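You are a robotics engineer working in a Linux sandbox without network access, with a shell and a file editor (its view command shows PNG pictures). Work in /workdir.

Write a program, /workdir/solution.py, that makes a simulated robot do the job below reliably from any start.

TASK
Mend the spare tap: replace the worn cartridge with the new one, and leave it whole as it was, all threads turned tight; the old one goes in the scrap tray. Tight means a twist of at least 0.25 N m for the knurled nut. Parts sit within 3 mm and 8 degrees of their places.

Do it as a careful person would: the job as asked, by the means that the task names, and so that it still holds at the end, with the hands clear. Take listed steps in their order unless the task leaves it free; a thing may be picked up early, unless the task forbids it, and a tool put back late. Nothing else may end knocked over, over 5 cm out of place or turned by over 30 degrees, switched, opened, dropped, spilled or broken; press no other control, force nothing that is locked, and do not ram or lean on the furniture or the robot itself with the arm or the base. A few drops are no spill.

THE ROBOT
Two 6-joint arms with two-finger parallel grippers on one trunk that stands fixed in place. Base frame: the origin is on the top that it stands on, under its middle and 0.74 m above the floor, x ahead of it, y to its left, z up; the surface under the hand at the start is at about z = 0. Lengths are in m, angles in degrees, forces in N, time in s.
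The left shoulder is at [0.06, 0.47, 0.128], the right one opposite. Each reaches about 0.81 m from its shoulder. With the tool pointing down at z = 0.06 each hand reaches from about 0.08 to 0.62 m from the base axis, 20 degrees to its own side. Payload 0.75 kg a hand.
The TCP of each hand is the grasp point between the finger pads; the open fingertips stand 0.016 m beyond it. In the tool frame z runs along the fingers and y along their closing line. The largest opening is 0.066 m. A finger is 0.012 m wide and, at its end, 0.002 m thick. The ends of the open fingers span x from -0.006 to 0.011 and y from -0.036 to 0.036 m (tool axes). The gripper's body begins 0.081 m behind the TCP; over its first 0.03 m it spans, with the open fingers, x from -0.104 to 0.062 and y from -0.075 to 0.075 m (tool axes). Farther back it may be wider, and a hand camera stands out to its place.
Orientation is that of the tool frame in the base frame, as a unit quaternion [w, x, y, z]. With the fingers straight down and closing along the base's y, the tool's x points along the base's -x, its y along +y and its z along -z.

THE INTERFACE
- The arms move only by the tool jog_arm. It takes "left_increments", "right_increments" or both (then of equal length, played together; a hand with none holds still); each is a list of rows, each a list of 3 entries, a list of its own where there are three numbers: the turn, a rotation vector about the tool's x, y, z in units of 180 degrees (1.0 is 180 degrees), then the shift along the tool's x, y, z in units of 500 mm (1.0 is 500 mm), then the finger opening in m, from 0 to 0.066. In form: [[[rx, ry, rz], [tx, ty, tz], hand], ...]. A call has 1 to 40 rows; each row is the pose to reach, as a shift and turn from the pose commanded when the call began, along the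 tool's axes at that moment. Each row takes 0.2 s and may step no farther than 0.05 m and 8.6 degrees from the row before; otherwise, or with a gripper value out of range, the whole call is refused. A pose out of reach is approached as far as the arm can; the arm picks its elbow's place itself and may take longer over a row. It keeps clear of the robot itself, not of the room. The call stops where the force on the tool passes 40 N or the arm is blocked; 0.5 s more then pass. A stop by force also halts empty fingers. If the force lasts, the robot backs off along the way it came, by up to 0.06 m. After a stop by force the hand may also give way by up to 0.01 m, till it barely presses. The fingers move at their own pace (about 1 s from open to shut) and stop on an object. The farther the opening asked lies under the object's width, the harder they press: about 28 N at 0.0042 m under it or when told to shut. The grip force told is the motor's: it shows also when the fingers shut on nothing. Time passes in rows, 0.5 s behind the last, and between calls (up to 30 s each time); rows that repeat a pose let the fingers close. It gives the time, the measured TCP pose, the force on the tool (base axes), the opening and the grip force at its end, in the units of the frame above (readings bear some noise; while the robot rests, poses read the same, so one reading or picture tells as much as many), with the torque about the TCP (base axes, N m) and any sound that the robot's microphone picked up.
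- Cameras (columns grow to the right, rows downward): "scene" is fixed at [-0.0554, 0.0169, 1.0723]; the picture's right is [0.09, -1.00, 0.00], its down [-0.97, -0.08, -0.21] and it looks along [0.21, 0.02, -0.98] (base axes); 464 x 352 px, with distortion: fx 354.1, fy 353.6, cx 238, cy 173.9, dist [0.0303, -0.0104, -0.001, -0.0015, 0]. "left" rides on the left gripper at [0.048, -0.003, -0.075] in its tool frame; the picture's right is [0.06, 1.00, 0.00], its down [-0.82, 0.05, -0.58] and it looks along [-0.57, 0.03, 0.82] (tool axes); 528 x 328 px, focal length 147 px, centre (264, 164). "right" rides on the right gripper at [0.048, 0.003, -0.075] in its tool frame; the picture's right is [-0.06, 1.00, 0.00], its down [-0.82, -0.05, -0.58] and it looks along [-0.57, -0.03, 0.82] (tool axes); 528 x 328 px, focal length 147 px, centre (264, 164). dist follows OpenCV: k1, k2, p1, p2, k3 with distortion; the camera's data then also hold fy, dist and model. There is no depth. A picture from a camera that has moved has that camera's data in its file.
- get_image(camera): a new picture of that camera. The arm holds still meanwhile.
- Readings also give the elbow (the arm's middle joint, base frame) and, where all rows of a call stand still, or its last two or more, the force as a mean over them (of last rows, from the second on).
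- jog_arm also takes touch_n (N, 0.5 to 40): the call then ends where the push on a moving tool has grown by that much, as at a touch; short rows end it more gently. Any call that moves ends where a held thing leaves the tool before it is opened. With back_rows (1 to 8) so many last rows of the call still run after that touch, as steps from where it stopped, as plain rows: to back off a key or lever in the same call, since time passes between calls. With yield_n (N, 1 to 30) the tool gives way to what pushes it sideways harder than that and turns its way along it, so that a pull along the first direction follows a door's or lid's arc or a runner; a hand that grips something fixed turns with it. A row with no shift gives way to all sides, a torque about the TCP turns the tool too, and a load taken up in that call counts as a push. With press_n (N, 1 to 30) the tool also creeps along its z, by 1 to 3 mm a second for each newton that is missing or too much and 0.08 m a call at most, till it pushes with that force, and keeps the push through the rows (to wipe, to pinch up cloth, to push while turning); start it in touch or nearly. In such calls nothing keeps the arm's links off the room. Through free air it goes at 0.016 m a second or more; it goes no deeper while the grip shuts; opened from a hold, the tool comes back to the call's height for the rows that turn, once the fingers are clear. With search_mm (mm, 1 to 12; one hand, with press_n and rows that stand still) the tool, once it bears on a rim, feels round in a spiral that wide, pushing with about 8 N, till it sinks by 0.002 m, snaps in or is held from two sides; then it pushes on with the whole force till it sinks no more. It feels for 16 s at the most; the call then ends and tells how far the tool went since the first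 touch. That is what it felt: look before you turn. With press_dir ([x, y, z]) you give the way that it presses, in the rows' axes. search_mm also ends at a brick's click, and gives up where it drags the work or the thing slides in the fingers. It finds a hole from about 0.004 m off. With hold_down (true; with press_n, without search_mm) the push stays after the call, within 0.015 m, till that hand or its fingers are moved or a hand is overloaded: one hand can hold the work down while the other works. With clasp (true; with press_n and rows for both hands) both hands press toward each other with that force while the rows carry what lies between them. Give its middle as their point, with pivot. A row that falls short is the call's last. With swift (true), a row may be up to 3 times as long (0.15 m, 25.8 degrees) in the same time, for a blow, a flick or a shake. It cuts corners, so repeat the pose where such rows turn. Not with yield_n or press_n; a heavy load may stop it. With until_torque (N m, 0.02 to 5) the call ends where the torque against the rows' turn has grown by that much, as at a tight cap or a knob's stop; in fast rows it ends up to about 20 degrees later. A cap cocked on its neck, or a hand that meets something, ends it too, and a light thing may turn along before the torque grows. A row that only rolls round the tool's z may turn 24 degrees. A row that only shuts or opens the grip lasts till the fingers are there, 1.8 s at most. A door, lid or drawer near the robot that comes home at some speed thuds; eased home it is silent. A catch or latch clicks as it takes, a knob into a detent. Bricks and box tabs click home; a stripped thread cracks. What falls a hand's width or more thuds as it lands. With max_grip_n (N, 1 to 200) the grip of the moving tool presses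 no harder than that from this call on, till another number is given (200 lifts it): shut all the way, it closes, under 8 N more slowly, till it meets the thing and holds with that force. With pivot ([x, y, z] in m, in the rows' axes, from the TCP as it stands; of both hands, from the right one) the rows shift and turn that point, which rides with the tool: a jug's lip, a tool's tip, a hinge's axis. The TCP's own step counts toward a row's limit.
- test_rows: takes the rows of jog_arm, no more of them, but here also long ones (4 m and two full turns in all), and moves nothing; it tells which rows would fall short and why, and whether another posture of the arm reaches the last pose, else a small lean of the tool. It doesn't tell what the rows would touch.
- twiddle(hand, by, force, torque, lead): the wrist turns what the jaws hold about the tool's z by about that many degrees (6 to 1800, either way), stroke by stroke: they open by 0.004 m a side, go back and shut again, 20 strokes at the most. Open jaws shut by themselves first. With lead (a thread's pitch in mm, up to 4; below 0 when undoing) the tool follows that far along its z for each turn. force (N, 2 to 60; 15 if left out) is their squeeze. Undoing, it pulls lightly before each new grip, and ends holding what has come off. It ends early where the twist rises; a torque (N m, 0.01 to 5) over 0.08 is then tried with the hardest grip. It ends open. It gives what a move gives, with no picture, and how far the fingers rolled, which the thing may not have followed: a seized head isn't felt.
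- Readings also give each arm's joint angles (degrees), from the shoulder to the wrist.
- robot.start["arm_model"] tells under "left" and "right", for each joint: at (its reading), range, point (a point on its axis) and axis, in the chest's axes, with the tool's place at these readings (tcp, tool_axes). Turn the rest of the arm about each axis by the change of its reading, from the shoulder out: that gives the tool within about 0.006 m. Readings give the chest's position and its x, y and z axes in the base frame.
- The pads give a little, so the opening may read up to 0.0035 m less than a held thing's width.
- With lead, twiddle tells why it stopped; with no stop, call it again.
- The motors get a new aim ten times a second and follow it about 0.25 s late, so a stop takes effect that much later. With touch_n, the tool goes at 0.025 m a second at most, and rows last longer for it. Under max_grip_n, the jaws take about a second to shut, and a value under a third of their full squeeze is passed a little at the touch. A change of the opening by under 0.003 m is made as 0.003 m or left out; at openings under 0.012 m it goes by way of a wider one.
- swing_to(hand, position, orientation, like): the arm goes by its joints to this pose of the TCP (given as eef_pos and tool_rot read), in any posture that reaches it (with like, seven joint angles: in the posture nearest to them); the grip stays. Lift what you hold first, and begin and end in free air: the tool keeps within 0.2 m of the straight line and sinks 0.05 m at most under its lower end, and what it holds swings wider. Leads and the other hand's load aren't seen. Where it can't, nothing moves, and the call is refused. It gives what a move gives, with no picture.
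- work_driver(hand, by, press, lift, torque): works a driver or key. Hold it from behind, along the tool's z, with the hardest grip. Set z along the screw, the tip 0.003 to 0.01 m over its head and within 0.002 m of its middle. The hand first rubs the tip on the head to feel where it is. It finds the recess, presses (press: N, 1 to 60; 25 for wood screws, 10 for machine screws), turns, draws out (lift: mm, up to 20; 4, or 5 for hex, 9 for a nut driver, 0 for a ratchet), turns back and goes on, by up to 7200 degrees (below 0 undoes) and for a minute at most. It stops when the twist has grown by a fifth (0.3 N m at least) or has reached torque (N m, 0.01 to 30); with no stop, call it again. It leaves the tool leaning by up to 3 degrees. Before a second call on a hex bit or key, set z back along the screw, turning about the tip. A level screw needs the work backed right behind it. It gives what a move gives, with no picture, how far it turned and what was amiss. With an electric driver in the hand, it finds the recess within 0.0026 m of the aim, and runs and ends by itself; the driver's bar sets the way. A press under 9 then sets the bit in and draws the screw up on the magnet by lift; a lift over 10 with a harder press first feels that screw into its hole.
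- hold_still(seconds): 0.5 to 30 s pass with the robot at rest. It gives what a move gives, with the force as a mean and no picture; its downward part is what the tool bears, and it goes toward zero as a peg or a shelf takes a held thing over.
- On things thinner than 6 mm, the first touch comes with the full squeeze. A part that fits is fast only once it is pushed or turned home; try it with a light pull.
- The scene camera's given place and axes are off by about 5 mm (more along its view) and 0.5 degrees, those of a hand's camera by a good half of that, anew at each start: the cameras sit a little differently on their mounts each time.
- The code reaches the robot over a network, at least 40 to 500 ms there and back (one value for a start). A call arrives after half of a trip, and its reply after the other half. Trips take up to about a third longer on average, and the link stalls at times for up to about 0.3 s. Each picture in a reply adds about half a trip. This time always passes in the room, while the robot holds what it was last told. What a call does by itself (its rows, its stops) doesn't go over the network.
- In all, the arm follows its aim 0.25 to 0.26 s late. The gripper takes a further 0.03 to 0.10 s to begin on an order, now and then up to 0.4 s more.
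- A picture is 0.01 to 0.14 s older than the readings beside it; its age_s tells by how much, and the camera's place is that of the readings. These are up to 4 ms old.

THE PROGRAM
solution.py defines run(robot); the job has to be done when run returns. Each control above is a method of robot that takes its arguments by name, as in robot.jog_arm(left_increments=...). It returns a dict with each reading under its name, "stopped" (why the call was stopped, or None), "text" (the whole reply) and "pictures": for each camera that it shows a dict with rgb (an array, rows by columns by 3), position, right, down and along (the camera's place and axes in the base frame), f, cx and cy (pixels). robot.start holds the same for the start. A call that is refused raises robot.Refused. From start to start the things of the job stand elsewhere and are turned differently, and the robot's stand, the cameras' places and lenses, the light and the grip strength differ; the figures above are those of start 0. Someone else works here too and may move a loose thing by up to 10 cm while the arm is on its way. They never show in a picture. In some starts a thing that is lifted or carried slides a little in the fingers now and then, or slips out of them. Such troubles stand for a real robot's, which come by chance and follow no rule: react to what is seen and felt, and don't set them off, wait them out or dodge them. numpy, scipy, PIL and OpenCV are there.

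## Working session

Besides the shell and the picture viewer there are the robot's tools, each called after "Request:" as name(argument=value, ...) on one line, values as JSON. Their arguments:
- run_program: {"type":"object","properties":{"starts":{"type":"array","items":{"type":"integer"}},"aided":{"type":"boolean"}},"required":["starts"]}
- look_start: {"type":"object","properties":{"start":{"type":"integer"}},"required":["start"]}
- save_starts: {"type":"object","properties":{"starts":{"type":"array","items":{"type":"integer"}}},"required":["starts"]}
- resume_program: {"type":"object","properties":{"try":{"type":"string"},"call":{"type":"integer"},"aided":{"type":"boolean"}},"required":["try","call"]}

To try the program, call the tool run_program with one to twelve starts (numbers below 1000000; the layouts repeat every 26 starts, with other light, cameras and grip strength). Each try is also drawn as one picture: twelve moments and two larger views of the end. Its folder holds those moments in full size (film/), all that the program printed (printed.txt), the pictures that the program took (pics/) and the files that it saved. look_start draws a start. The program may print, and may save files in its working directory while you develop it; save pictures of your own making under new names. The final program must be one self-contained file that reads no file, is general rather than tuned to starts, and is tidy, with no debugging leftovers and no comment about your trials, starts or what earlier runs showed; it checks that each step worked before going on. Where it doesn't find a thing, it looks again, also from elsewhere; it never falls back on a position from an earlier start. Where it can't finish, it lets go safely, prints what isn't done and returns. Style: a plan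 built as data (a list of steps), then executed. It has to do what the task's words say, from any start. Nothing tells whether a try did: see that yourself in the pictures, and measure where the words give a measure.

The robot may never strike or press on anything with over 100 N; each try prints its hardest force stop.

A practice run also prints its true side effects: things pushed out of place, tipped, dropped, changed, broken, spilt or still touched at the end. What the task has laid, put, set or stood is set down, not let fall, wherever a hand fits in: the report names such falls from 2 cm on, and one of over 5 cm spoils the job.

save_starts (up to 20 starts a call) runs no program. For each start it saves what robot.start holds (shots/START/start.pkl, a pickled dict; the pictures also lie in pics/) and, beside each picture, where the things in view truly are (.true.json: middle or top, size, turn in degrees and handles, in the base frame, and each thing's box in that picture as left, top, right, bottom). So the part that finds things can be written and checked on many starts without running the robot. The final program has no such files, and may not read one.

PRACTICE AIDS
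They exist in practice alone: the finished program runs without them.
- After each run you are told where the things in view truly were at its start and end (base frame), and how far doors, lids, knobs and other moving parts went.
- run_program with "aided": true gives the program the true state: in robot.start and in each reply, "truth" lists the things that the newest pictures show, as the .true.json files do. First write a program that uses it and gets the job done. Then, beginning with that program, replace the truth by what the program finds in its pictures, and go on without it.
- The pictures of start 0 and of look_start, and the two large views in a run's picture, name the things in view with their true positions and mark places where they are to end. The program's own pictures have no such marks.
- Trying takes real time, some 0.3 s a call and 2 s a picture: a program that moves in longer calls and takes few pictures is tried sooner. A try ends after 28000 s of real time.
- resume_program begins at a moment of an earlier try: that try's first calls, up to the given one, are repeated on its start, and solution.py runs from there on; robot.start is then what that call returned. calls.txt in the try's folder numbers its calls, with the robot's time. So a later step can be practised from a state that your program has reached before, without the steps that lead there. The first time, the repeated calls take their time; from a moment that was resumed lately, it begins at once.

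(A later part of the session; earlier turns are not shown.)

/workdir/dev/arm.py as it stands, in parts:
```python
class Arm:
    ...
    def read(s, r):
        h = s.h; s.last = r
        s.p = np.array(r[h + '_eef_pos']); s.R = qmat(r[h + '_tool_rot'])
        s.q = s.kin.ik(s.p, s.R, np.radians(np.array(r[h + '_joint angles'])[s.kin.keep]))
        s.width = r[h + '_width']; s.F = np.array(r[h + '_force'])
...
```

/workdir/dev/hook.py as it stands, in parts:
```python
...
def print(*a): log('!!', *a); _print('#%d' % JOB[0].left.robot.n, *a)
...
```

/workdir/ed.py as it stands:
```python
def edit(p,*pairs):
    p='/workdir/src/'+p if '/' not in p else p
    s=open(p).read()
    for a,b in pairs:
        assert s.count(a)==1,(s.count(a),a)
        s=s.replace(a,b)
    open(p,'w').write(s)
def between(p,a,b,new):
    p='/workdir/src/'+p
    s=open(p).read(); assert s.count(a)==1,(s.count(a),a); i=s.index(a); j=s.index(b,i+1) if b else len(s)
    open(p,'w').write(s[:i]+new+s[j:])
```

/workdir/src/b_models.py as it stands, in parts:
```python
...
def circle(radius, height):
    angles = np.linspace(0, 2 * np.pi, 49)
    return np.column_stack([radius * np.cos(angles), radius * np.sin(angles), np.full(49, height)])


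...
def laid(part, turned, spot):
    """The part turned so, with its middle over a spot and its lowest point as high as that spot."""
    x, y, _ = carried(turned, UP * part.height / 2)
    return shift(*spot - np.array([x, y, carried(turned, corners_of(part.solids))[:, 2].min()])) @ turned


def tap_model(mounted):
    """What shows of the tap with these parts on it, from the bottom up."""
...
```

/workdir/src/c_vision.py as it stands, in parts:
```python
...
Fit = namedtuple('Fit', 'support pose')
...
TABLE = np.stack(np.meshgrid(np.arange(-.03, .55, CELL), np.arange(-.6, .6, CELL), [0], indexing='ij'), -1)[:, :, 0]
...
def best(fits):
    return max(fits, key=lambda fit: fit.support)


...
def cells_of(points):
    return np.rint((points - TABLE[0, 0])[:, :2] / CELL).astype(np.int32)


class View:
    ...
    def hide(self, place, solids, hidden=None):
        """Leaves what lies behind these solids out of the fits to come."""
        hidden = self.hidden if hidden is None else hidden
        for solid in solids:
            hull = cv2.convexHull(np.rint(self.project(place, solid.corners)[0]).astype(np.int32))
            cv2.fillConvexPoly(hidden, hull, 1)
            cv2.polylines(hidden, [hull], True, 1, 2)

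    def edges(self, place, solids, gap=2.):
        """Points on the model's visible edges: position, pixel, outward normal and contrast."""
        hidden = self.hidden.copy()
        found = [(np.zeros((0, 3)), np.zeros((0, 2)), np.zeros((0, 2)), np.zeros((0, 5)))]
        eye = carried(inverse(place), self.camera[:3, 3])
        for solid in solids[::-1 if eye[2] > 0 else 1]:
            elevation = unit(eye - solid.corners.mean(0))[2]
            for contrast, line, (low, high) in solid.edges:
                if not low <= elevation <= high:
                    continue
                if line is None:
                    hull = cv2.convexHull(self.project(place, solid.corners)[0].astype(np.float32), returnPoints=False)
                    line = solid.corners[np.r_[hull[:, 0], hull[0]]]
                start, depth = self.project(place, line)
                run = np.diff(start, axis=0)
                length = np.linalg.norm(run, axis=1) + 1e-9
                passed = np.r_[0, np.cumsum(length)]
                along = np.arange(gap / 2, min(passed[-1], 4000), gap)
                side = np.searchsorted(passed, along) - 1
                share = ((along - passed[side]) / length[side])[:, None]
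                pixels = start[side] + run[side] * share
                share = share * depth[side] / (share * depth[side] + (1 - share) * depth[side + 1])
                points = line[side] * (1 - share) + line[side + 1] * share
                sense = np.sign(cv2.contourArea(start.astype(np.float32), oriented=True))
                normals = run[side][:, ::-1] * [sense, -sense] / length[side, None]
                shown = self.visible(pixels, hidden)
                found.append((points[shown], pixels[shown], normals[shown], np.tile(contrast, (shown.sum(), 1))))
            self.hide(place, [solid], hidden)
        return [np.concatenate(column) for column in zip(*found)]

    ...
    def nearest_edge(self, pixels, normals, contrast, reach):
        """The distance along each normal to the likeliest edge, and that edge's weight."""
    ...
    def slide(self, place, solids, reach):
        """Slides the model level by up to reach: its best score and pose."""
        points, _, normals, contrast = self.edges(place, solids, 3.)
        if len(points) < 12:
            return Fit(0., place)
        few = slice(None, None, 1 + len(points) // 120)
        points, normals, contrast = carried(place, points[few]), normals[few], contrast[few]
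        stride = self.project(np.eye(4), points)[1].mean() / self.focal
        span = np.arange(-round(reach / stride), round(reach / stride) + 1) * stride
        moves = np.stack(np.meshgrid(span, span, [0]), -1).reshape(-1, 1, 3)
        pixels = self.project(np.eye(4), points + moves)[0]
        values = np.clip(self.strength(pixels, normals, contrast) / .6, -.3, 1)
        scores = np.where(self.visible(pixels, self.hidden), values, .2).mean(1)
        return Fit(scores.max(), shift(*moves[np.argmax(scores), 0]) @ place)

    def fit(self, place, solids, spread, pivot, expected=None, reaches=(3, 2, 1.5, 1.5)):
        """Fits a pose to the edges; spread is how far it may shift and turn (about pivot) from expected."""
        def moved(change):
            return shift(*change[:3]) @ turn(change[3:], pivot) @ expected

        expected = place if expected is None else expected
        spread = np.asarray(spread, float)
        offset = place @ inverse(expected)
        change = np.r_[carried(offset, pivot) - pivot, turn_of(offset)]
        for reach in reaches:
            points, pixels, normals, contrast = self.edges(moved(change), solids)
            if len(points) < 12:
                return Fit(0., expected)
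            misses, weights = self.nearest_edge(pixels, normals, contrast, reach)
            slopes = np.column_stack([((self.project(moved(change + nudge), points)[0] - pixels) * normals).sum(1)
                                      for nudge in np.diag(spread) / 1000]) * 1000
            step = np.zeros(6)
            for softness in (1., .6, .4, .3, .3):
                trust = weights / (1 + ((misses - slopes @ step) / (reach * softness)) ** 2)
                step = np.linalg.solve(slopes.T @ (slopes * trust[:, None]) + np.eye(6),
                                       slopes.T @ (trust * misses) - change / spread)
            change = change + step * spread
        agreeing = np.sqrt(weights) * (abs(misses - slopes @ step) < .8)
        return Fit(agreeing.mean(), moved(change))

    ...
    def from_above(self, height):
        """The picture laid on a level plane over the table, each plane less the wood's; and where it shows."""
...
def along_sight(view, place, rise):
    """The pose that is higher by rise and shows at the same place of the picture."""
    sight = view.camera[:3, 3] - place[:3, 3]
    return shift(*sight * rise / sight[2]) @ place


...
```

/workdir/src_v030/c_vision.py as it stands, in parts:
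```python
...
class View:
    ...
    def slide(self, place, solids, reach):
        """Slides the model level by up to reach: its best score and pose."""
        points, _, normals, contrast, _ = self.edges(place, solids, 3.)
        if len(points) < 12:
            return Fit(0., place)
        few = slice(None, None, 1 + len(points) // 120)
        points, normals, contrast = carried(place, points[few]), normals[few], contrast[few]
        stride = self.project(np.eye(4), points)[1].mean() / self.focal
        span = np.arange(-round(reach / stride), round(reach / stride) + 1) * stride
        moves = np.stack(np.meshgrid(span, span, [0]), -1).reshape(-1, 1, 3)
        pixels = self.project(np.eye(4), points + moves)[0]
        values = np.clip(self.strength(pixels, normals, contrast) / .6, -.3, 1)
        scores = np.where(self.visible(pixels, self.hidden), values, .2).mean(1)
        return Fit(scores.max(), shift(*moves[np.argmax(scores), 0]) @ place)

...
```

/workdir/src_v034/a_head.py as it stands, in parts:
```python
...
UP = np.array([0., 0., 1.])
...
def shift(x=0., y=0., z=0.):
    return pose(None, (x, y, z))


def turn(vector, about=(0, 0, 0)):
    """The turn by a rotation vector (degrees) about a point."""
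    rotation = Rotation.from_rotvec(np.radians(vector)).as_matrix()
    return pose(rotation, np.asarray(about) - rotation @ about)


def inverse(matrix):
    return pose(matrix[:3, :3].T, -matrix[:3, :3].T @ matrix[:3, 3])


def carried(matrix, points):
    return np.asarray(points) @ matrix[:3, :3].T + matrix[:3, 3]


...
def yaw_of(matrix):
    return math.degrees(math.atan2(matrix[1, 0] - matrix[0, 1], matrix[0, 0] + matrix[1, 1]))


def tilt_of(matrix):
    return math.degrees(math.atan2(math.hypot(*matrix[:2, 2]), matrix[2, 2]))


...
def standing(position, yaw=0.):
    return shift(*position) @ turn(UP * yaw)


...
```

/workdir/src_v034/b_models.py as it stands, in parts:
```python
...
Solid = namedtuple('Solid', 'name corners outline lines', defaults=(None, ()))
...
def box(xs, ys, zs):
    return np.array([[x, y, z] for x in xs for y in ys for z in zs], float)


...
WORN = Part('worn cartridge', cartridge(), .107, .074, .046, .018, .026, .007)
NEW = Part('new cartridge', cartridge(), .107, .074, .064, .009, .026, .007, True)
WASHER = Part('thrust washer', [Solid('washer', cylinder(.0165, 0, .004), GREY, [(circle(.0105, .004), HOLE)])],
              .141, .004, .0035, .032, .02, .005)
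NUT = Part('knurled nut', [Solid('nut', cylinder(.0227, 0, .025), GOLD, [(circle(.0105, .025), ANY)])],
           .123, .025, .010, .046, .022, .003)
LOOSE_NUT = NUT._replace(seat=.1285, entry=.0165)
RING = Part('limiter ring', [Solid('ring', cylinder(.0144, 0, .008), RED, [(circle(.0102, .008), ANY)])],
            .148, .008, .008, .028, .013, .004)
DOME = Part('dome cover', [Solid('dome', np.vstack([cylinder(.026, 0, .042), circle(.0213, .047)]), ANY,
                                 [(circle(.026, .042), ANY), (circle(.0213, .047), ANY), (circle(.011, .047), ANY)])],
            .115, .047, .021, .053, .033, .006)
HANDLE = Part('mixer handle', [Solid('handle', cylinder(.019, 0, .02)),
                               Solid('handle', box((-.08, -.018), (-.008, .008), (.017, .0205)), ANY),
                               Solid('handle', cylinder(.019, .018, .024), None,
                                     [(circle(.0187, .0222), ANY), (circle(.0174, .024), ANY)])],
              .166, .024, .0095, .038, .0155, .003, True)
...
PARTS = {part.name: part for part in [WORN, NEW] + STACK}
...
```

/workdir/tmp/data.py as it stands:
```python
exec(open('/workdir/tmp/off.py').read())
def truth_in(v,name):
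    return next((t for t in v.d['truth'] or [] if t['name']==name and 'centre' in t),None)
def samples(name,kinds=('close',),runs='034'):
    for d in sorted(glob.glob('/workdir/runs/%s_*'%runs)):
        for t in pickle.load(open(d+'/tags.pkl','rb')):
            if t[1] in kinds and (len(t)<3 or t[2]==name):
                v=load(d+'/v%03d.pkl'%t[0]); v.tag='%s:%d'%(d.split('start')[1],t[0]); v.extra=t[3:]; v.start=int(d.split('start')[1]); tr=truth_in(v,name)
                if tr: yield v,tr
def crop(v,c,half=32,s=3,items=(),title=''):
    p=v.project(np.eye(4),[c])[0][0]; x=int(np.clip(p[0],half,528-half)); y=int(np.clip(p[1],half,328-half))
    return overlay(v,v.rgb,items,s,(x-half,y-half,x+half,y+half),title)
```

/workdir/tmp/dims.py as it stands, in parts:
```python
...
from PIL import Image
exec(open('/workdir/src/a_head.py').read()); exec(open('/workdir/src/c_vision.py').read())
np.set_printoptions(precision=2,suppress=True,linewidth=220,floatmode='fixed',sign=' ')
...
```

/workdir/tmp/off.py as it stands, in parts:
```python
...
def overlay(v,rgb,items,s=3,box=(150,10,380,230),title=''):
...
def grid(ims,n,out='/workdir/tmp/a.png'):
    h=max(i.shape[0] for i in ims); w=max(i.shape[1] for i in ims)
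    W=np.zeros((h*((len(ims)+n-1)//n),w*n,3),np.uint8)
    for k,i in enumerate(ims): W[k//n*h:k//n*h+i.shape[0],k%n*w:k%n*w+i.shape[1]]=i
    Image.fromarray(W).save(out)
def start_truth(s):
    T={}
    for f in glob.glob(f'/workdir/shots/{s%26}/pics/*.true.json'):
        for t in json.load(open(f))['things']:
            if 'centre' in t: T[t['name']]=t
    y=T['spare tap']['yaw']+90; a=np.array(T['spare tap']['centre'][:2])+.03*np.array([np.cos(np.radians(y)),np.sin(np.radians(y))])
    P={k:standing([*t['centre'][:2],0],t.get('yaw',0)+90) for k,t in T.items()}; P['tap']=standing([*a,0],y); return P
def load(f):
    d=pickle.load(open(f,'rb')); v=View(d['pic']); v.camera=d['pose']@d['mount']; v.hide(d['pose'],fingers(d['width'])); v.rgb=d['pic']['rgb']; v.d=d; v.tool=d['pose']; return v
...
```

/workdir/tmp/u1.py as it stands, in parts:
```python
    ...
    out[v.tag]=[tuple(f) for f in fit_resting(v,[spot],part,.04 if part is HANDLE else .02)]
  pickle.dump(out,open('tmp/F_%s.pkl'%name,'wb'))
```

```bash
cd /workdir; export OMP_NUM_THREADS=1 OPENBLAS_NUM_THREADS=1
cat > tmp/u0.py <<'E'
exec(open('/workdir/tmp/data.py').read())
for part in HANDLE,DOME,NUT,RING,WASHER,WORN,NEW:
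    out=[]
    for v,t in samples(part.name,('survey',)):
        c=np.array(t['centre']); tap=v.d['state']['tap']; l=carried(inverse(tap),c)
        out.append('%s t%d (%d,%d,%d) tap(%d,%d)'%(v.start,t['tilt'],*c*1000,*l[:2]*1000))
    print(part.name,' | '.join(out))
E
python3 tmp/u0.py; ls runs | tr '\n' ' ' | tail -c 900; grep -l "has left the fingers" runs/0[23]*/log.txt
```

```text
mixer handle 77 t0 (212,-265,12) tap(21,-229) | 78 t180 (253,-369,12) tap(91,-309) | 79 t10 (233,-212,19) tap(30,-137) | 80 t90 (235,340,22) tap(49,329) | 81 t90 (281,-397,15) tap(-58,-392) | 82 t180 (308,107,12) tap(107,22) | 83 t180 (410,455,12) tap(226,397) | 84 t90 (305,-188,15) tap(111,-195) | 85 t90 (329,-7,15) tap(75,-52) | 86 t0 (335,357,12) tap(156,331) | 87 t0 (384,-312,12) tap(202,-235) | 88 t0 (146,-243,16) tap(16,-245)
dome cover 77 t180 (269,-204,24) tap(72,-162) | 78 t0 (234,-112,44) tap(-1,-68) | 79 t90 (266,-292,27) tap(82,-208) | 81 t0 (275,-135,24) tap(9,-139) | 82 t90 (294,209,27) tap(159,111) | 83 t90 (305,100,27) tap(75,59) | 84 t10 (250,-189,48) tap(57,-194) | 85 t134 (163,-55,31) tap(-89,-2) | 86 t136 (273,106,30) tap(71,87) | 88 t180 (287,-181,24) tap(118,-127)
knurled nut 77 t180 (301,-114,13) tap(95,-69) | 78 t90 (377,-416,24) tap(222,-318) | 79 t0 (282,-268,13) tap(92,-181) | 81 t180 (253,-240,13) tap(-39,-234) | 82 t163 (175,123,19) tap(11,114) | 83 t180 (350,307,13) tap(147,258) | 84 t180 (289,-109,13) tap(96,-115) | 85 t0 (222,-190,13) tap(-114,-141) | 86 t0 (222,79,33) tap(19,64)
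limiter ring 77 t0 (239,-92,24) tap(32,-53) | 78 t0 (345,-51,4) tap(88,21) | 79 t0 (243,-119,24) tap(21,-44) | 81 t0 (292,-206,4) tap(7,-212) | 82 t0 (339,260,4) tap(226,124) | 83 t0 (246,171,4) tap(26,137) | 85 t0 (262,-202,4) tap(-88,-176) | 86 t180 (273,147,4) tap(76,127) | 88 t0 (254,-150,4) tap(76,-114)
thrust washer 77 t23 (237,-78,28) tap(28,-39) | 78 t0 (344,-158,2) tap(118,-81) | 79 t15 (269,-105,26) tap(43,-24) | 81 t141 (239,-103,12) tap(-14,-98) | 82 t161 (319,266,7) tap(214,138) | 83 t180 (292,355,2) tap(99,313) | 85 t0 (241,-70,22) tap(-28,-55) | 86 t180 (258,206,2) tap(68,186)
worn cartridge 78 t0 (130,-222,41) tap(-69,-203) | 79 t70 (212,-152,26) tap(0,-84) | 81 t89 (254,-71,36) tap(8,-72) | 82 t90 (301,-134,14) tap(-34,-157) | 83 t0 (13,-178,37) tap(-248,-152) | 85 t90 (238,-143,14) tap(-74,-112) | 86 t90 (265,-193,16) tap(15,-220)
new cartridge 78 t90 (211,62,15) tap(-75,84) | 79 t0 (249,-5,57) tap(-6,69) | 81 t90 (160,234,18) tap(27,258) | 82 t90 (80,158,-726) tap(-43,198) | 83 t90 (212,211,18) tap(0,181) | 85 t90 (168,103,14) tap(-5,128) | 86 t90 (118,203,20) tap(-69,198)
018_start29 018_start30 018_start31 018_start38 018_start40 018_start41 018_start45 018_start46 018_start49 019_start28 019_start36 019_start38 019_start40 019_start41 019_start43 019_start45 019_start49 020_start26 020_start28 020_start38 020_start49 021_start28 021_start31 021_start49 022_start49 023_start49 024_start49 025_start49 026_start49 027_start49 028_start49 029_start49 030_start50 030_start51 030_start52 030_start53 030_start54 030_start55 030_start56 030_start57 030_start58 030_start59 030_start60 030_start61 031_start62 031_start63 031_start64 031_start65 032_start62 032_start63 032_start64 033_start65 033_start66 033_start67 033_start68 033_start69 033_start70 033_start71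 033_start72 033_start73 033_start74 033_start75 033_start76 034_start77 034_start78 034_start79 034_start80 034_start81 034_start82 034_start83 034_start84 034_start85 034_start86 034_start87 034_start88 runs/020_start28/log.txt
runs/022_start49/log.txt
runs/030_start50/log.txt
runs/030_start51/log.txt
runs/030_start57/log.txt
runs/030_start61/log.txt
runs/033_start65/log.txt
runs/033_start66/log.txt
runs/033_start69/log.txt
runs/033_start73/log.txt
```

```bash
cd /workdir; export OMP_NUM_THREADS=1 OPENBLAS_NUM_THREADS=1
cat > tmp/u2.py <<'E'
exec(open('/workdir/tmp/data.py').read())
def hide_known(v):
    st=v.d['state']; tap=st['tap']; v.hide(tap,[s for s in tap_model([dict(PARTS,loose=LOOSE_NUT)[n] for n in st['mounted']]) if s.name!='plate']); return tap
def per_edge(v,place,solids):
    out=[]
    for i,s in enumerate(solids):
        for e in s.edges:
            one=[Solid(q.name,q.corners,[e] if k==i else ()) for k,q in enumerate(solids)]
            P,px,nr,ct=v.edges(place,one)
            if len(P):
                m,w=v.nearest_edge(px,nr,ct,1.5); out.append((len(P),(np.sqrt(w)*(abs(m)<.8)).mean()))
            else: out.append((0,0))
    return np.array(out)
for name in sys.argv[1:]:
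  part=PARTS[[n for n in PARTS if name in n][0]]; FF=pickle.load(open('tmp/F_%s.pkl'%name,'rb')); D=[]
  solids=[s for s in part.solids if s.name!='rib']
  for v,t in samples(part.name):
    c=np.array(t['centre']); hide_known(v); rows=[]
    for s,P in FF[v.tag]:
        tl=tilt_of(P); m=carried(P,[-.03*(part is HANDLE),0,part.height/2]); want=t['tilt'] if part not in(WASHER,RING) else min(t['tilt'],180-t['tilt'])
        ok=abs(tl-want)<20 and np.linalg.norm((m-c)[:2])<.016
        rows.append((s,ok,tl,per_edge(v,P,solids),P))
    D.append((v.tag,t['tilt'],rows))
  pickle.dump(D,open('tmp/E_%s.pkl'%name,'wb'))
E
python3 tmp/u2.py handle dome nut worn new
cat > tmp/u3.py <<'E'
import pickle,numpy as np,sys
np.set_printoptions(precision=2,suppress=True,linewidth=200)
def sc_plain(s,E): return s
def sc_equal(s,E): k=E[:,0]>=5; return E[k,1].mean() if k.any() else 0
def sc_min(s,E): k=E[:,0]>=6; return (s+E[k,1].min())/2 if k.any() else 0
def sc_sqrt(s,E): w=np.sqrt(E[:,0]); return (w*E[:,1]).sum()/max(w.sum(),1e-9)
def sc_len(s,E): return (E[:,0]*(E[:,1]-.35)).sum()/100
for name in sys.argv[1:]:
  D=pickle.load(open('tmp/E_%s.pkl'%name,'rb'))
  for f in sc_plain,sc_equal,sc_min,sc_sqrt,sc_len:
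    o=[]
    for tag,t,rows in D:
        g=max([f(r[0],r[3]) for r in rows if r[1]],default=0); b=max([(f(r[0],r[3]),r[2]) for r in rows if not r[1]],default=(0,0)); o.append((g-b[0],tag,t,g,b[1]))
    o.sort(); print(name,f.__name__,'bad',sum(x[0]<0 for x in o),'/',len(o),'median %.2f'%np.median([x[0] for x in o]),' '.join('%.2f %s t%d>%d (%.2f)|'%(x[0],x[1],x[2],x[4],x[3]) for x in o[:6]))
E
python3 tmp/u3.py handle dome nut worn new
```

```text
handle sc_plain bad 5 / 32 median 0.13 -0.27 80:54 t90>1 (0.27)| -0.12 77:48 t0>89 (0.67)| -0.05 77:54 t0>91 (0.74)| -0.00 80:48 t90>92 (0.62)| -0.00 86:52 t0>177 (0.87)| 0.03 79:47 t10>90 (0.79)|
handle sc_equal bad 2 / 32 median 0.18 -0.23 80:54 t90>174 (0.28)| -0.03 77:54 t0>91 (0.73)| 0.01 77:48 t0>93 (0.67)| 0.03 88:53 t0>0 (0.85)| 0.09 80:48 t90>91 (0.67)| 0.09 82:57 t180>3 (0.72)|
handle sc_min bad 2 / 32 median 0.21 -0.28 80:54 t90>174 (0.17)| -0.02 80:48 t90>91 (0.54)| 0.03 88:53 t0>0 (0.79)| 0.05 77:48 t0>93 (0.64)| 0.06 77:54 t0>91 (0.73)| 0.07 84:51 t90>87 (0.67)|
handle sc_sqrt bad 3 / 32 median 0.15 -0.25 80:54 t90>1 (0.27)| -0.06 77:54 t0>91 (0.73)| -0.04 77:48 t0>93 (0.68)| 0.07 79:47 t10>98 (0.77)| 0.07 87:53 t0>0 (0.64)| 0.08 80:48 t90>91 (0.65)|
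handle sc_len bad 1 / 32 median 0.26 -0.69 80:54 t90>1 (-0.19)| 0.02 82:54 t180>1 (0.62)| 0.03 77:48 t0>89 (0.52)| 0.06 78:49 t180>2 (0.87)| 0.06 81:52 t90>174 (0.30)| 0.09 78:46 t180>0 (0.68)|
dome sc_plain bad 5 / 30 median 0.20 -0.57 81:95 t0>5 (0.00)| -0.44 84:96 t10>132 (0.00)| -0.12 84:99 t10>136 (0.32)| -0.10 85:78 t145>80 (0.38)| -0.02 84:93 t10>90 (0.47)| 0.01 85:72 t134>90 (0.77)|
dome sc_equal bad 5 / 30 median 0.22 -0.67 81:95 t0>5 (0.00)| -0.42 84:96 t10>90 (0.00)| -0.14 84:99 t10>136 (0.30)| -0.11 85:78 t145>139 (0.48)| -0.04 84:93 t10>90 (0.46)| 0.03 85:72 t134>90 (0.79)|
dome sc_min bad 6 / 30 median 0.19 -0.51 81:95 t0>5 (0.00)| -0.39 84:96 t10>89 (0.00)| -0.13 84:99 t10>136 (0.23)| -0.07 84:93 t10>90 (0.39)| -0.07 85:78 t145>80 (0.38)| -0.04 85:72 t134>90 (0.72)|
dome sc_sqrt bad 5 / 30 median 0.21 -0.64 81:95 t0>5 (0.00)| -0.42 84:96 t10>129 (0.00)| -0.12 84:99 t10>136 (0.32)| -0.10 85:78 t145>139 (0.39)| -0.03 84:93 t10>90 (0.46)| 0.01 85:72 t134>90 (0.77)|
dome sc_len bad 5 / 30 median 0.49 -0.72 81:95 t0>5 (0.00)| -0.34 84:99 t10>136 (-0.08)| -0.30 85:78 t145>80 (0.03)| -0.19 84:96 t10>129 (0.00)| -0.00 79:89 t90>136 (0.37)| 0.05 84:93 t10>90 (0.27)|
nut sc_plain bad 5 / 27 median 0.11 -0.09 81:212 t180>178 (0.53)| -0.02 82:214 t163>1 (0.55)| -0.02 83:212 t180>1 (0.61)| -0.01 77:213 t180>2 (0.66)| -0.00 82:217 t163>1 (0.52)| 0.01 84:203 t180>2 (0.69)|
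nut sc_equal bad 3 / 27 median 0.13 -0.08 81:212 t180>178 (0.54)| -0.05 82:214 t163>87 (0.53)| -0.00 85:193 t0>174 (0.63)| 0.01 82:217 t163>1 (0.50)| 0.01 79:214 t0>177 (0.69)| 0.03 82:211 t163>92 (0.62)|
nut sc_min bad 2 / 27 median 0.16 -0.04 82:214 t163>93 (0.50)| -0.02 82:217 t163>91 (0.45)| 0.01 83:212 t180>87 (0.58)| 0.03 81:212 t180>178 (0.50)| 0.03 84:203 t180>86 (0.54)| 0.05 77:213 t180>91 (0.62)|
nut sc_sqrt bad 2 / 27 median 0.10 -0.07 81:212 t180>178 (0.54)| -0.02 82:214 t163>3 (0.55)| 0.02 82:217 t163>1 (0.52)| 0.02 84:203 t180>2 (0.64)| 0.03 83:212 t180>1 (0.61)| 0.05 82:211 t163>92 (0.63)|
nut sc_len bad 2 / 27 median 0.19 -0.16 81:212 t180>178 (0.38)| -0.04 79:214 t0>177 (0.48)| 0.01 85:193 t0>178 (0.43)| 0.02 78:203 t90>178 (0.23)| 0.11 82:214 t163>3 (0.36)| 0.13 83:212 t180>1 (0.47)|
worn sc_plain bad 1 / 21 median 0.34 -0.33 86:309 t90>90 (0.47)| 0.02 79:295 t70>91 (0.60)| 0.12 79:289 t70>89 (0.63)| 0.16 78:283 t0>88 (0.67)| 0.20 79:292 t70>1 (0.61)| 0.21 81:289 t89>89 (0.68)|
worn sc_equal bad 1 / 21 median 0.31 -0.34 86:309 t90>90 (0.43)| 0.04 79:295 t70>91 (0.61)| 0.09 79:289 t70>89 (0.61)| 0.21 78:283 t0>86 (0.66)| 0.22 83:296 t0>90 (0.69)| 0.23 79:292 t70>1 (0.61)|
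worn sc_min bad 1 / 21 median 0.28 -0.35 86:309 t90>90 (0.37)| 0.04 79:289 t70>89 (0.49)| 0.06 79:295 t70>91 (0.53)| 0.15 81:289 t89>89 (0.57)| 0.19 86:303 t90>89 (0.58)| 0.22 78:283 t0>86 (0.61)|
worn sc_sqrt bad 1 / 21 median 0.32 -0.33 86:309 t90>90 (0.45)| 0.03 79:295 t70>91 (0.61)| 0.09 79:289 t70>89 (0.62)| 0.21 78:283 t0>86 (0.66)| 0.21 79:292 t70>1 (0.60)| 0.23 83:296 t0>90 (0.69)|
worn sc_len bad 1 / 21 median 0.39 -0.39 86:309 t90>90 (0.14)| 0.02 79:295 t70>91 (0.29)| 0.12 78:283 t0>88 (0.26)| 0.14 79:289 t70>89 (0.29)| 0.20 83:296 t0>91 (0.28)| 0.22 83:302 t0>92 (0.31)|
new sc_plain bad 0 / 18 median 0.47 0.04 78:339 t90>2 (0.33)| 0.16 79:347 t0>89 (0.61)| 0.26 78:333 t90>2 (0.69)| 0.27 81:338 t90>89 (0.50)| 0.36 78:336 t90>2 (0.58)| 0.44 79:344 t0>90 (0.79)|
new sc_equal bad 0 / 18 median 0.42 0.04 78:339 t90>2 (0.33)| 0.13 79:347 t0>89 (0.58)| 0.14 78:333 t90>2 (0.59)| 0.25 81:338 t90>89 (0.49)| 0.28 83:345 t90>90 (0.67)| 0.29 81:335 t90>5 (0.59)|
new sc_min bad 0 / 18 median 0.38 0.07 78:339 t90>2 (0.29)| 0.09 79:347 t0>89 (0.53)| 0.25 78:333 t90>2 (0.57)| 0.25 81:338 t90>89 (0.45)| 0.26 85:313 t90>4 (0.43)| 0.29 81:335 t90>1 (0.58)|
new sc_sqrt bad 0 / 18 median 0.44 0.03 78:339 t90>2 (0.33)| 0.17 79:347 t0>89 (0.60)| 0.20 78:333 t90>2 (0.64)| 0.25 81:338 t90>89 (0.49)| 0.35 78:336 t90>0 (0.59)| 0.37 83:345 t90>90 (0.73)|
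new sc_len bad 0 / 18 median 0.52 0.02 78:339 t90>2 (-0.03)| 0.25 79:347 t0>89 (0.33)| 0.27 78:333 t90>2 (0.34)| 0.44 83:345 t90>90 (0.42)| 0.46 78:336 t90>0 (0.32)| 0.47 79:344 t0>90 (0.48)|
```

```bash
cd /workdir; export OMP_NUM_THREADS=1 OPENBLAS_NUM_THREADS=1
cat > tmp/u4.py <<'E'
exec(open('/workdir/tmp/u2.py').read().split('for name in sys.argv')[0])
def even(E): w=E[:,0]/np.maximum(E[:,0],8); return (w*E[:,1]).sum()/max(w.sum(),1e-9)
for name in sys.argv[1:]:
  part=PARTS[[n for n in PARTS if name in n][0]]; D={d[0]:d for d in pickle.load(open('tmp/E_%s.pkl'%name,'rb'))}
  solids=[s for s in part.solids if s.name!='rib']; by={}
  for v,t in samples(part.name): hide_known(v); by.setdefault(v.start,[]).append(v)
  R=[]
  for s,V in by.items():
    for A in V:
      rows=sorted(D[A.tag][2],key=lambda r:-even(r[3])); keep=[]
      for r in rows:
          if not any(np.linalg.norm(carried(r[4],[[0,0,0],[0,0,.04],[-.06*(part is HANDLE),0,0]])-carried(k[4],[[0,0,0],[0,0,.04],[-.06*(part is HANDLE),0,0]]),axis=1).max()<.012 for k in keep): keep.append(r)
      for B in V:
        if B is A: continue
        res=[]
        for r in keep[:6]:
            P=r[4]; sym=abs(P[2,2])>.9 and part is not HANDLE
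            starts=sorted((B.slide(along_sight(B,P,rise),solids,.008) for rise in(-.005,0,.005)),key=lambda f:-f.support)
            g=best(B.fit(st,solids,[.003,.003,.002,3,3,.01 if sym else 4],carried(st,UP*part.height/2),reaches=(3,2,1.5,1.5)) for _,st in starts)
            res.append((r[1],r[2],r[0],even(r[3]),g.support,even(per_edge(B,g.pose,solids))))
        R.append((A.tag,B.tag,D[A.tag][1],res))
  pickle.dump(R,open('tmp/M_%s.pkl'%name,'wb'))
  for nm,f in ('plain',lambda x:(x[2]+x[4])/2),('even',lambda x:(x[3]+x[5])/2):
    o=[]
    for a,b,t,res in R:
        g=max([f(x) for x in res if x[0]],default=0); w=max([(f(x),x[1]) for x in res if not x[0]],default=(0,0)); o.append((g-w[0],a,b.split(':')[1],t,w[1],g))
    o.sort(); print(name,nm,'bad',sum(x[0]<0 for x in o),'/',len(o),'median %.2f'%np.median([x[0] for x in o]),' '.join('%.2f %s+%s t%d>%d (%.2f)|'%x for x in o[:10]))
E
time python3 tmp/u4.py handle dome nut
```

```text
handle plain bad 5 / 62 median 0.13 -0.46 80:54+51 t90>90 (0.00)| -0.44 80:54+48 t90>0 (0.00)| -0.06 79:47+53 t10>91 (0.53)| -0.03 77:48+51 t0>89 (0.74)| -0.02 77:48+54 t0>89 (0.71)| 0.02 79:53+50 t10>172 (0.47)| 0.05 87:53+50 t0>178 (0.67)| 0.05 77:51+48 t0>94 (0.76)| 0.06 86:52+58 t0>177 (0.85)| 0.06 88:47+50 t0>88 (0.87)|
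handle even bad 3 / 62 median 0.20 -0.45 80:54+51 t90>90 (0.00)| -0.42 80:54+48 t90>0 (0.00)| -0.03 79:47+53 t10>91 (0.51)| 0.05 80:48+54 t90>87 (0.62)| 0.06 81:52+49 t90>177 (0.41)| 0.06 81:46+52 t90>88 (0.48)| 0.07 81:52+46 t90>177 (0.46)| 0.07 79:53+50 t10>90 (0.44)| 0.08 82:54+57 t180>1 (0.81)| 0.08 77:54+48 t0>92 (0.71)|
dome plain bad 6 / 60 median 0.19 -0.44 81:95+88 t0>5 (0.00)| -0.41 84:96+93 t10>179 (0.00)| -0.37 81:95+91 t0>5 (0.00)| -0.32 84:96+99 t10>90 (0.00)| -0.26 85:78+72 t145>139 (0.33)| -0.04 85:78+75 t145>139 (0.41)| 0.05 85:72+78 t134>90 (0.56)| 0.07 84:99+93 t10>136 (0.44)| 0.09 84:93+99 t10>177 (0.43)| 0.10 84:99+96 t10>136 (0.50)|
dome even bad 6 / 60 median 0.26 -0.48 81:95+88 t0>5 (0.00)| -0.42 81:95+91 t0>5 (0.00)| -0.40 84:96+93 t10>90 (0.00)| -0.33 85:78+72 t145>139 (0.35)| -0.33 84:96+99 t10>90 (0.00)| -0.11 85:78+75 t145>139 (0.41)| 0.06 84:93+99 t10>90 (0.40)| 0.09 84:99+93 t10>136 (0.46)| 0.11 84:99+96 t10>136 (0.50)| 0.12 85:72+78 t134>90 (0.63)|
nut plain bad 8 / 54 median 0.11 -0.69 81:212+209 t180>178 (0.00)| -0.61 81:212+206 t180>178 (0.00)| -0.12 82:214+217 t163>3 (0.55)| -0.06 83:212+215 t180>0 (0.63)| -0.02 82:217+214 t163>1 (0.55)| -0.01 82:211+217 t163>0 (0.60)| -0.00 82:214+211 t163>3 (0.58)| -0.00 84:203+209 t180>2 (0.63)| 0.00 83:212+209 t180>0 (0.64)| 0.00 82:217+211 t163>91 (0.54)|
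nut even bad 3 / 54 median 0.13 -0.68 81:212+209 t180>178 (0.00)| -0.59 81:212+206 t180>178 (0.00)| -0.05 82:214+217 t163>3 (0.55)| 0.00 82:217+214 t163>1 (0.54)| 0.00 82:217+211 t163>91 (0.53)| 0.01 82:214+211 t163>87 (0.56)| 0.02 82:211+217 t163>0 (0.58)| 0.02 83:212+215 t180>0 (0.61)| 0.06 82:211+214 t163>0 (0.59)| 0.08 83:212+209 t180>0 (0.63)|
real	0m27.687s
user	0m27.465s
sys	0m0.228s
```

```bash
cd /workdir; export OMP_NUM_THREADS=1 OPENBLAS_NUM_THREADS=1
cat > tmp/u5.py <<'E'
exec(open('/workdir/tmp/u2.py').read().split('for name in sys.argv')[0])
def blobs(view,size=9,W=(1.,2.,2.,1.),K=31):
    planes,shown=view.from_above(.012)
    levels=np.clip(planes*shown[...,None]*200+128,0,255).astype(np.uint8)
    odd=np.linalg.norm((levels-cv2.medianBlur(levels,K).astype(np.float32))*W,axis=-1)*shown
    odd=cv2.blur(np.minimum(odd,40),(size,size))
    peaks=(odd==cv2.dilate(odd,np.ones((15,15))))&(odd>10)
    o=np.argsort(-odd[peaks]); return TABLE[peaks][o],odd[peaks][o],odd
ims=[]
for part in HANDLE,DOME,NUT,RING,WASHER,WORN,NEW:
    out=[]
    for v,t in samples(part.name,('survey',)):
        c=np.array(t['centre']); tap=hide_known(v)
        S=start_truth(v.start); L=[p for k,p in S.items() if 'leaflet' in k][0]
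        S_,sc,odd=blobs(v); at=v.extra[0][:3,3]
        near=np.linalg.norm((S_-at)[:,:2],axis=1)<.2
        S_,sc=S_[near],sc[near]
        d=np.linalg.norm((S_-c)[:,:2],axis=1); hit=np.where(d<(.05 if part is HANDLE else .03))[0]
        out.append('%d:%s/%d'%(v.start,'%d(%d,%dmm)'%(hit[0],sc[hit[0]],d[hit[0]]*1000) if len(hit) else 'X%d'%(np.linalg.norm((c-at)[:2])*1000),len(S_)))
        if not len(hit) or hit[0]>7:
            im=cv2.cvtColor(np.clip(odd*6,0,255).astype(np.uint8),cv2.COLOR_GRAY2RGB); cv2.circle(im,tuple(int(x) for x in cells_of(c[None])[0,::-1]),8,(255,0,0),1)
            ims+= [overlay(v,v.rgb,[],1,(60,0,468,260),v.tag+part.name),im[::-1,::-1].copy()]
    print(part.name,' '.join(out))
grid(ims[:20],4)
E
time python3 tmp/u5.py
```

```text
mixer handle 77:4(40,36mm)/27 78:0(40,27mm)/51 79:3(40,31mm)/54 80:113(39,35mm)/118 81:1(39,38mm)/9 82:23(39,21mm)/31 83:5(40,21mm)/21 84:45(39,32mm)/52 85:X169/10 86:0(40,32mm)/7 87:76(40,31mm)/116 88:72(40,35mm)/203
dome cover 77:68(40,9mm)/200 78:X55/134 79:5(40,7mm)/231 81:7(40,6mm)/43 82:76(39,28mm)/90 83:X179/10 84:0(40,4mm)/58 85:X181/114 86:50(39,22mm)/59 88:4(40,17mm)/141
knurled nut 77:14(40,3mm)/194 78:X320/113 79:24(40,3mm)/235 81:68(40,10mm)/98 82:0(40,18mm)/51 83:0(40,2mm)/15 84:84(39,13mm)/120 85:25(40,5mm)/85 86:6(40,12mm)/28
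limiter ring 77:4(40,16mm)/194 78:0(40,5mm)/101 79:109(40,21mm)/140 81:28(38,2mm)/37 82:87(39,4mm)/90 83:9(39,12mm)/20 85:122(38,5mm)/127 86:13(39,26mm)/24 88:67(38,6mm)/76
thrust washer 77:37(40,27mm)/154 78:122(33,5mm)/125 79:7(40,15mm)/115 81:191(38,16mm)/197 82:2(39,20mm)/10 83:161(32,11mm)/162 85:X36/238 86:97(31,4mm)/99
worn cartridge 78:16(40,6mm)/53 79:X39/72 81:27(40,29mm)/42 82:19(28,10mm)/23 83:19(38,10mm)/23 85:4(40,25mm)/28 86:X101/24
new cartridge 78:2(40,7mm)/28 79:19(39,12mm)/27 81:0(40,27mm)/32 82:X99/18 83:0(40,8mm)/19 85:1(40,25mm)/15 86:27(39,28mm)/37
real	0m1.949s
user	0m1.820s
sys	0m0.112s
```

View /workdir/tmp/a.png

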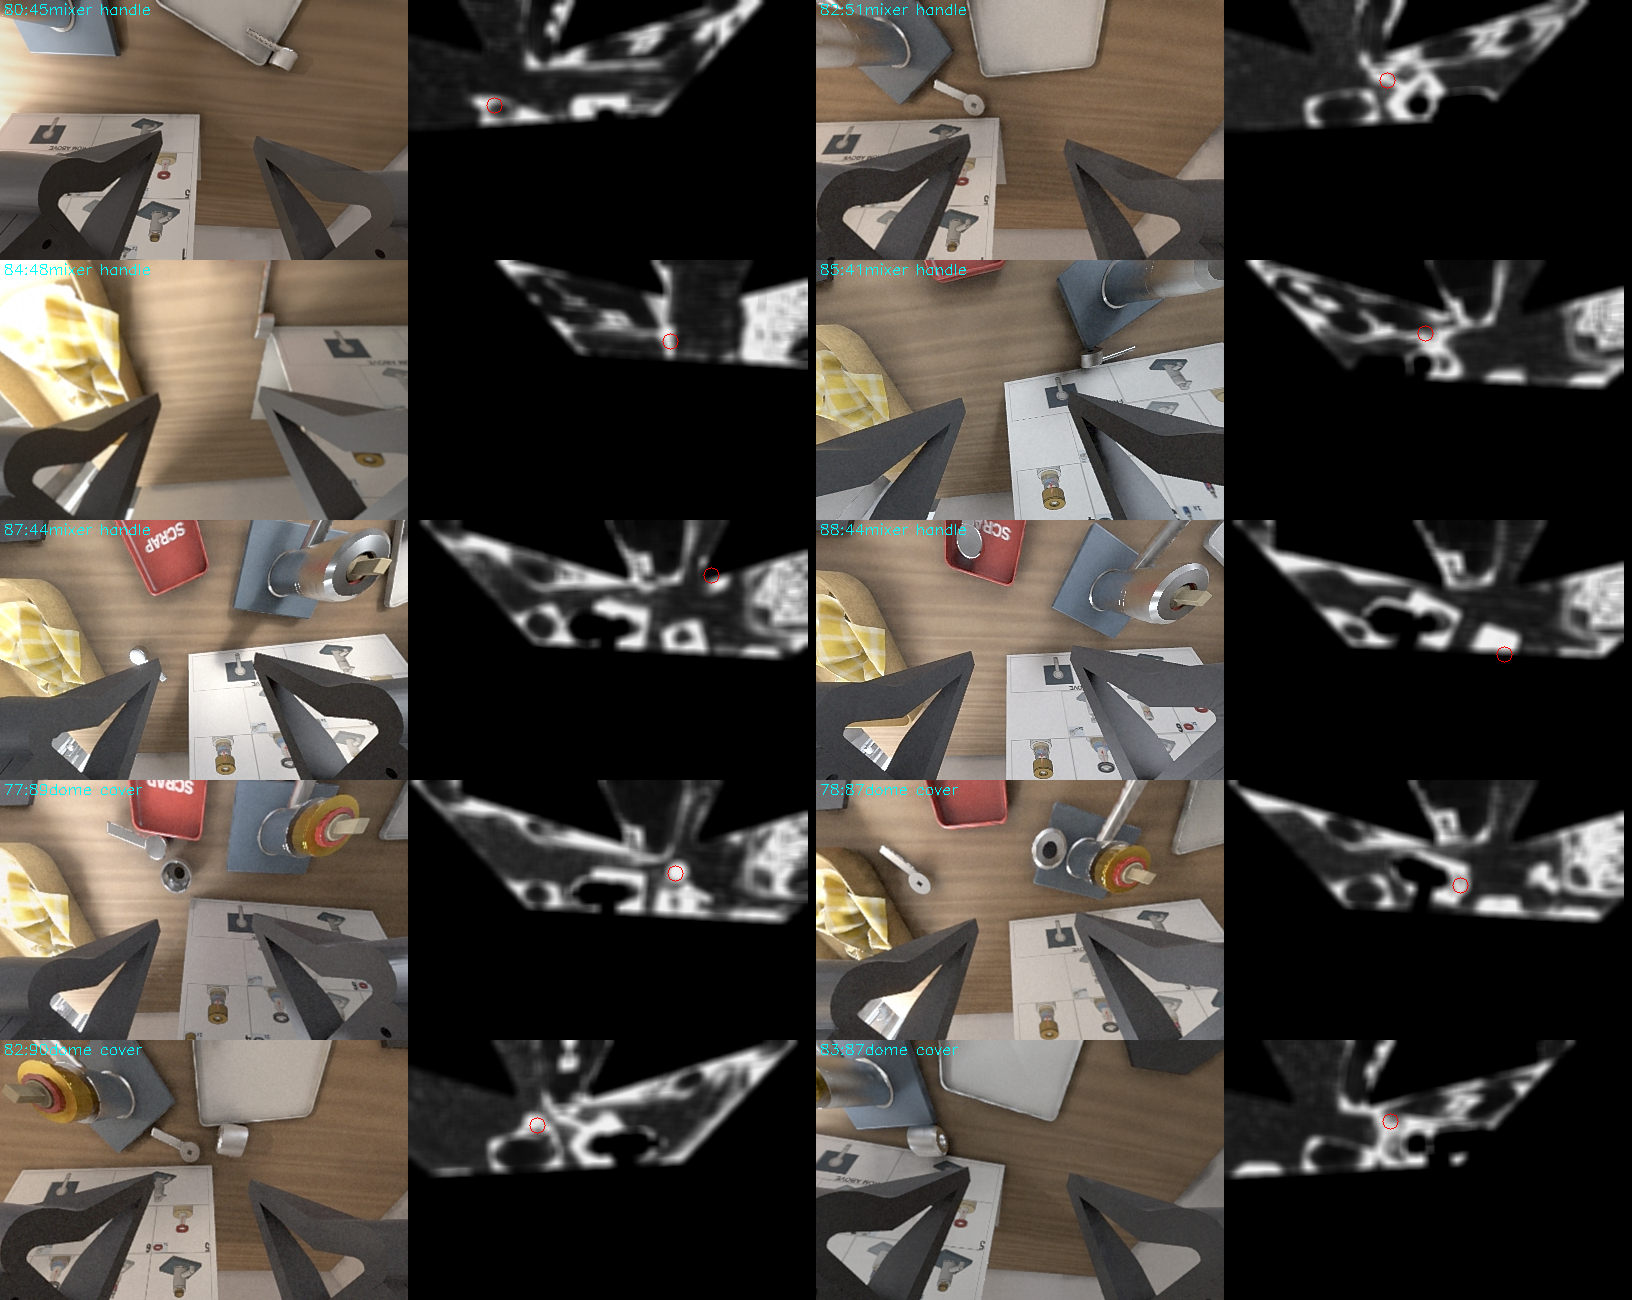

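```bash
cd /workdir; export OMP_NUM_THREADS=1 OPENBLAS_NUM_THREADS=1
python3 - <<'E'
from ed import *
edit('c_vision.py',
('''"""Points on the model's visible edges: position, pixel, outward normal and contrast."""''','''"""Points on the model's visible edges: position, pixel, outward normal, contrast and share in their edge."""'''),
("np.zeros((0, 2)), np.zeros((0, 5)))]","np.zeros((0, 2)), np.zeros((0, 5)), np.zeros(0))]"),
("""                found.append((points[shown], pixels[shown], normals[shown], np.tile(contrast, (shown.sum(), 1))))
""","""                count = shown.sum()
                found.append((points[shown], pixels[shown], normals[shown], np.tile(contrast, (count, 1)),
                              np.full(count, 1 / max(count, 8))))
"""),
("points, _, normals, contrast = self.edges(place, solids, 3.)","points, _, normals, contrast, _ = self.edges(place, solids, 3.)"),
("expected=None, reaches=(3, 2, 1.5, 1.5)):","expected=None, reaches=(3, 2, 1.5, 1.5), evenly=False):"),
('''"""Fits a pose to the edges; spread is how far it may shift and turn (about pivot) from expected."""''',
'''"""Fits a pose to the edges; spread is how far it may shift and turn (about pivot) from expected.

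        Its support is the share of the model's edges that shows: by their lengths, or evenly.
        """'''),
("points, pixels, normals, contrast = self.edges(moved(change), solids)","points, pixels, normals, contrast, shares = self.edges(moved(change), solids)"),
("return Fit(agreeing.mean(), moved(change))","return Fit(np.average(agreeing, weights=shares if evenly else None), moved(change))"),
)
edit('/workdir/tmp/off.py',("P,px,nr,ct=v.edges","P,px,nr,ct,_=v.edges"))
edit('/workdir/tmp/u2.py',("P,px,nr,ct=v.edges","P,px,nr,ct,_=v.edges"))
E
cat > tmp/u6.py <<'E'
exec(open('/workdir/tmp/u2.py').read().split('for name in sys.argv')[0])
def leaflet_truth(s):
    S=start_truth(s); L=[p for k,p in S.items() if 'leaflet' in k][0]
    y=(yaw_of(L)+90)%180-90
    return standing(L[:3,3],y)@shift(-.0965)
def search(view,tiles,part,step):
    solids=[s for s in part.solids if s.name!='rib']; starts=[]
    for spot in tiles:
        for rest in part.rests:
            sym=abs(rest[2,2])>.99 and part is not HANDLE
            starts.append(best(view.slide(laid(part,turn(UP*yaw)@rest,spot),solids,.027) for yaw in range(0,360,360 if sym else step)))
    fits=[]
    for _,place in sorted(starts,key=lambda f:-f.support)[:30]:
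        fits.append(view.fit(place,solids,[.003,.003,.002,3,3,6],carried(place,UP*part.height/2),reaches=(2,1.5,1.5),evenly=True))
    return sorted(fits,key=lambda f:-f.support)
if __name__=='__main__':
 for name in sys.argv[1:]:
    part=PARTS[[n for n in PARTS if name in n][0]]; out=[]; t0=time.time(); R={}
    for v,t in samples(part.name,('survey',)):
        c=np.array(t['centre']); tap=hide_known(v); L=leaflet_truth(v.start); v.hide(L,[Solid('l',box((.02,),(-.21,.21),(.03,)).tolist()+box((.185,),(-.21,.21),(.265,)).tolist())])
        for o in v.d['truth']:
            if o['name'] in PARTS and o['name']!=part.name and 'centre' in o and o['centre'][2]<.07: v.hide(shift(*o['centre']),[Solid('o',box((-.018,.018),(-.018,.018),(-.01,.01)))])
        at=v.tool[:3,3]; tiles=np.array([[at[0]+x,at[1]+y,.002] for x in np.arange(-.15,.151,.05) for y in np.arange(-.2,.201,.05)])
        l=carried(inverse(tap),tiles); tiles[(abs(l[:,:2])<[.06,.075]).all(1),2]=.0195
        tiles=tiles[(carried(inverse(L),tiles)[:,0]<.02)|(abs(carried(inverse(L),tiles)[:,1])>.19)]
        F=search(v,tiles,part,12 if part is HANDLE else 24); keep=[]; R[v.tag]=[tuple(f) for f in F]
        for f in F:
            m=carried(f.pose,[-.03*(part is HANDLE),0,part.height/2])
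            if all(np.linalg.norm(m-k[1])>.03 for k in keep): keep.append((f.support,m))
        hit=[i for i,k in enumerate(keep) if np.linalg.norm((k[1]-c)[:2])<.035]
        out.append('%d:%s'%(v.start,'%d(%.2f/%.2f)'%(hit[0],keep[hit[0]][0],keep[hit[0]==0][0] if len(keep)>1 else 0) if hit else 'X%d(%.2f)'%(np.linalg.norm((c-at)[:2])*1000,keep[0][0])))
    pickle.dump(R,open('tmp/S_%s.pkl'%name,'wb')); print(name,'%.0fs'%((time.time()-t0)/len(out)),' '.join(out),flush=True)
E
time python3 tmp/u6.py washer ring nut worn new dome
```

```text
washer 0s 77:0(0.45/0.42) 78:0(0.89/0.35) 79:7(0.24/0.44) 81:2(0.38/0.70) 82:0(0.89/0.33) 83:0(0.87/0.42) 85:10(0.24/0.55) 86:0(1.00/0.66)
ring 2s 77:0(0.50/0.50) 78:0(0.81/0.73) 79:5(0.41/0.65) 81:2(0.53/0.67) 82:0(0.53/0.43) 83:0(0.65/0.49) 85:0(0.83/0.67) 86:0(0.59/0.51) 88:1(0.78/0.78)
nut 4s 77:0(0.71/0.44) 78:X321(0.50) 79:0(0.61/0.40) 81:0(0.67/0.62) 82:0(0.65/0.46) 83:0(0.71/0.62) 84:0(0.51/0.48) 85:0(0.85/0.80) 86:0(0.76/0.54)
worn 4s 78:0(0.68/0.54) 79:0(0.87/0.72) 81:1(0.61/0.70) 82:0(0.77/0.56) 83:0(0.85/0.53) 85:0(0.78/0.66) 86:15(0.37/0.62)
new 4s 78:1(0.64/0.65) 79:0(0.74/0.63) 81:3(0.44/0.55) 82:5(0.42/0.57) 83:0(0.71/0.50) 85:0(0.75/0.74) 86:2(0.55/0.57)
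dome 13s 77:2(0.64/0.93) 78:1(0.93/1.00) 79:3(0.67/0.80) 81:1(0.66/0.75) 82:3(0.71/0.80) 83:0(0.75/0.74) 84:3(0.55/0.65) 85:0(0.97/0.80) 86:2(0.66/0.80) 88:3(0.68/0.91)
real	4m3.475s
user	4m5.853s
sys	0m1.876s
```

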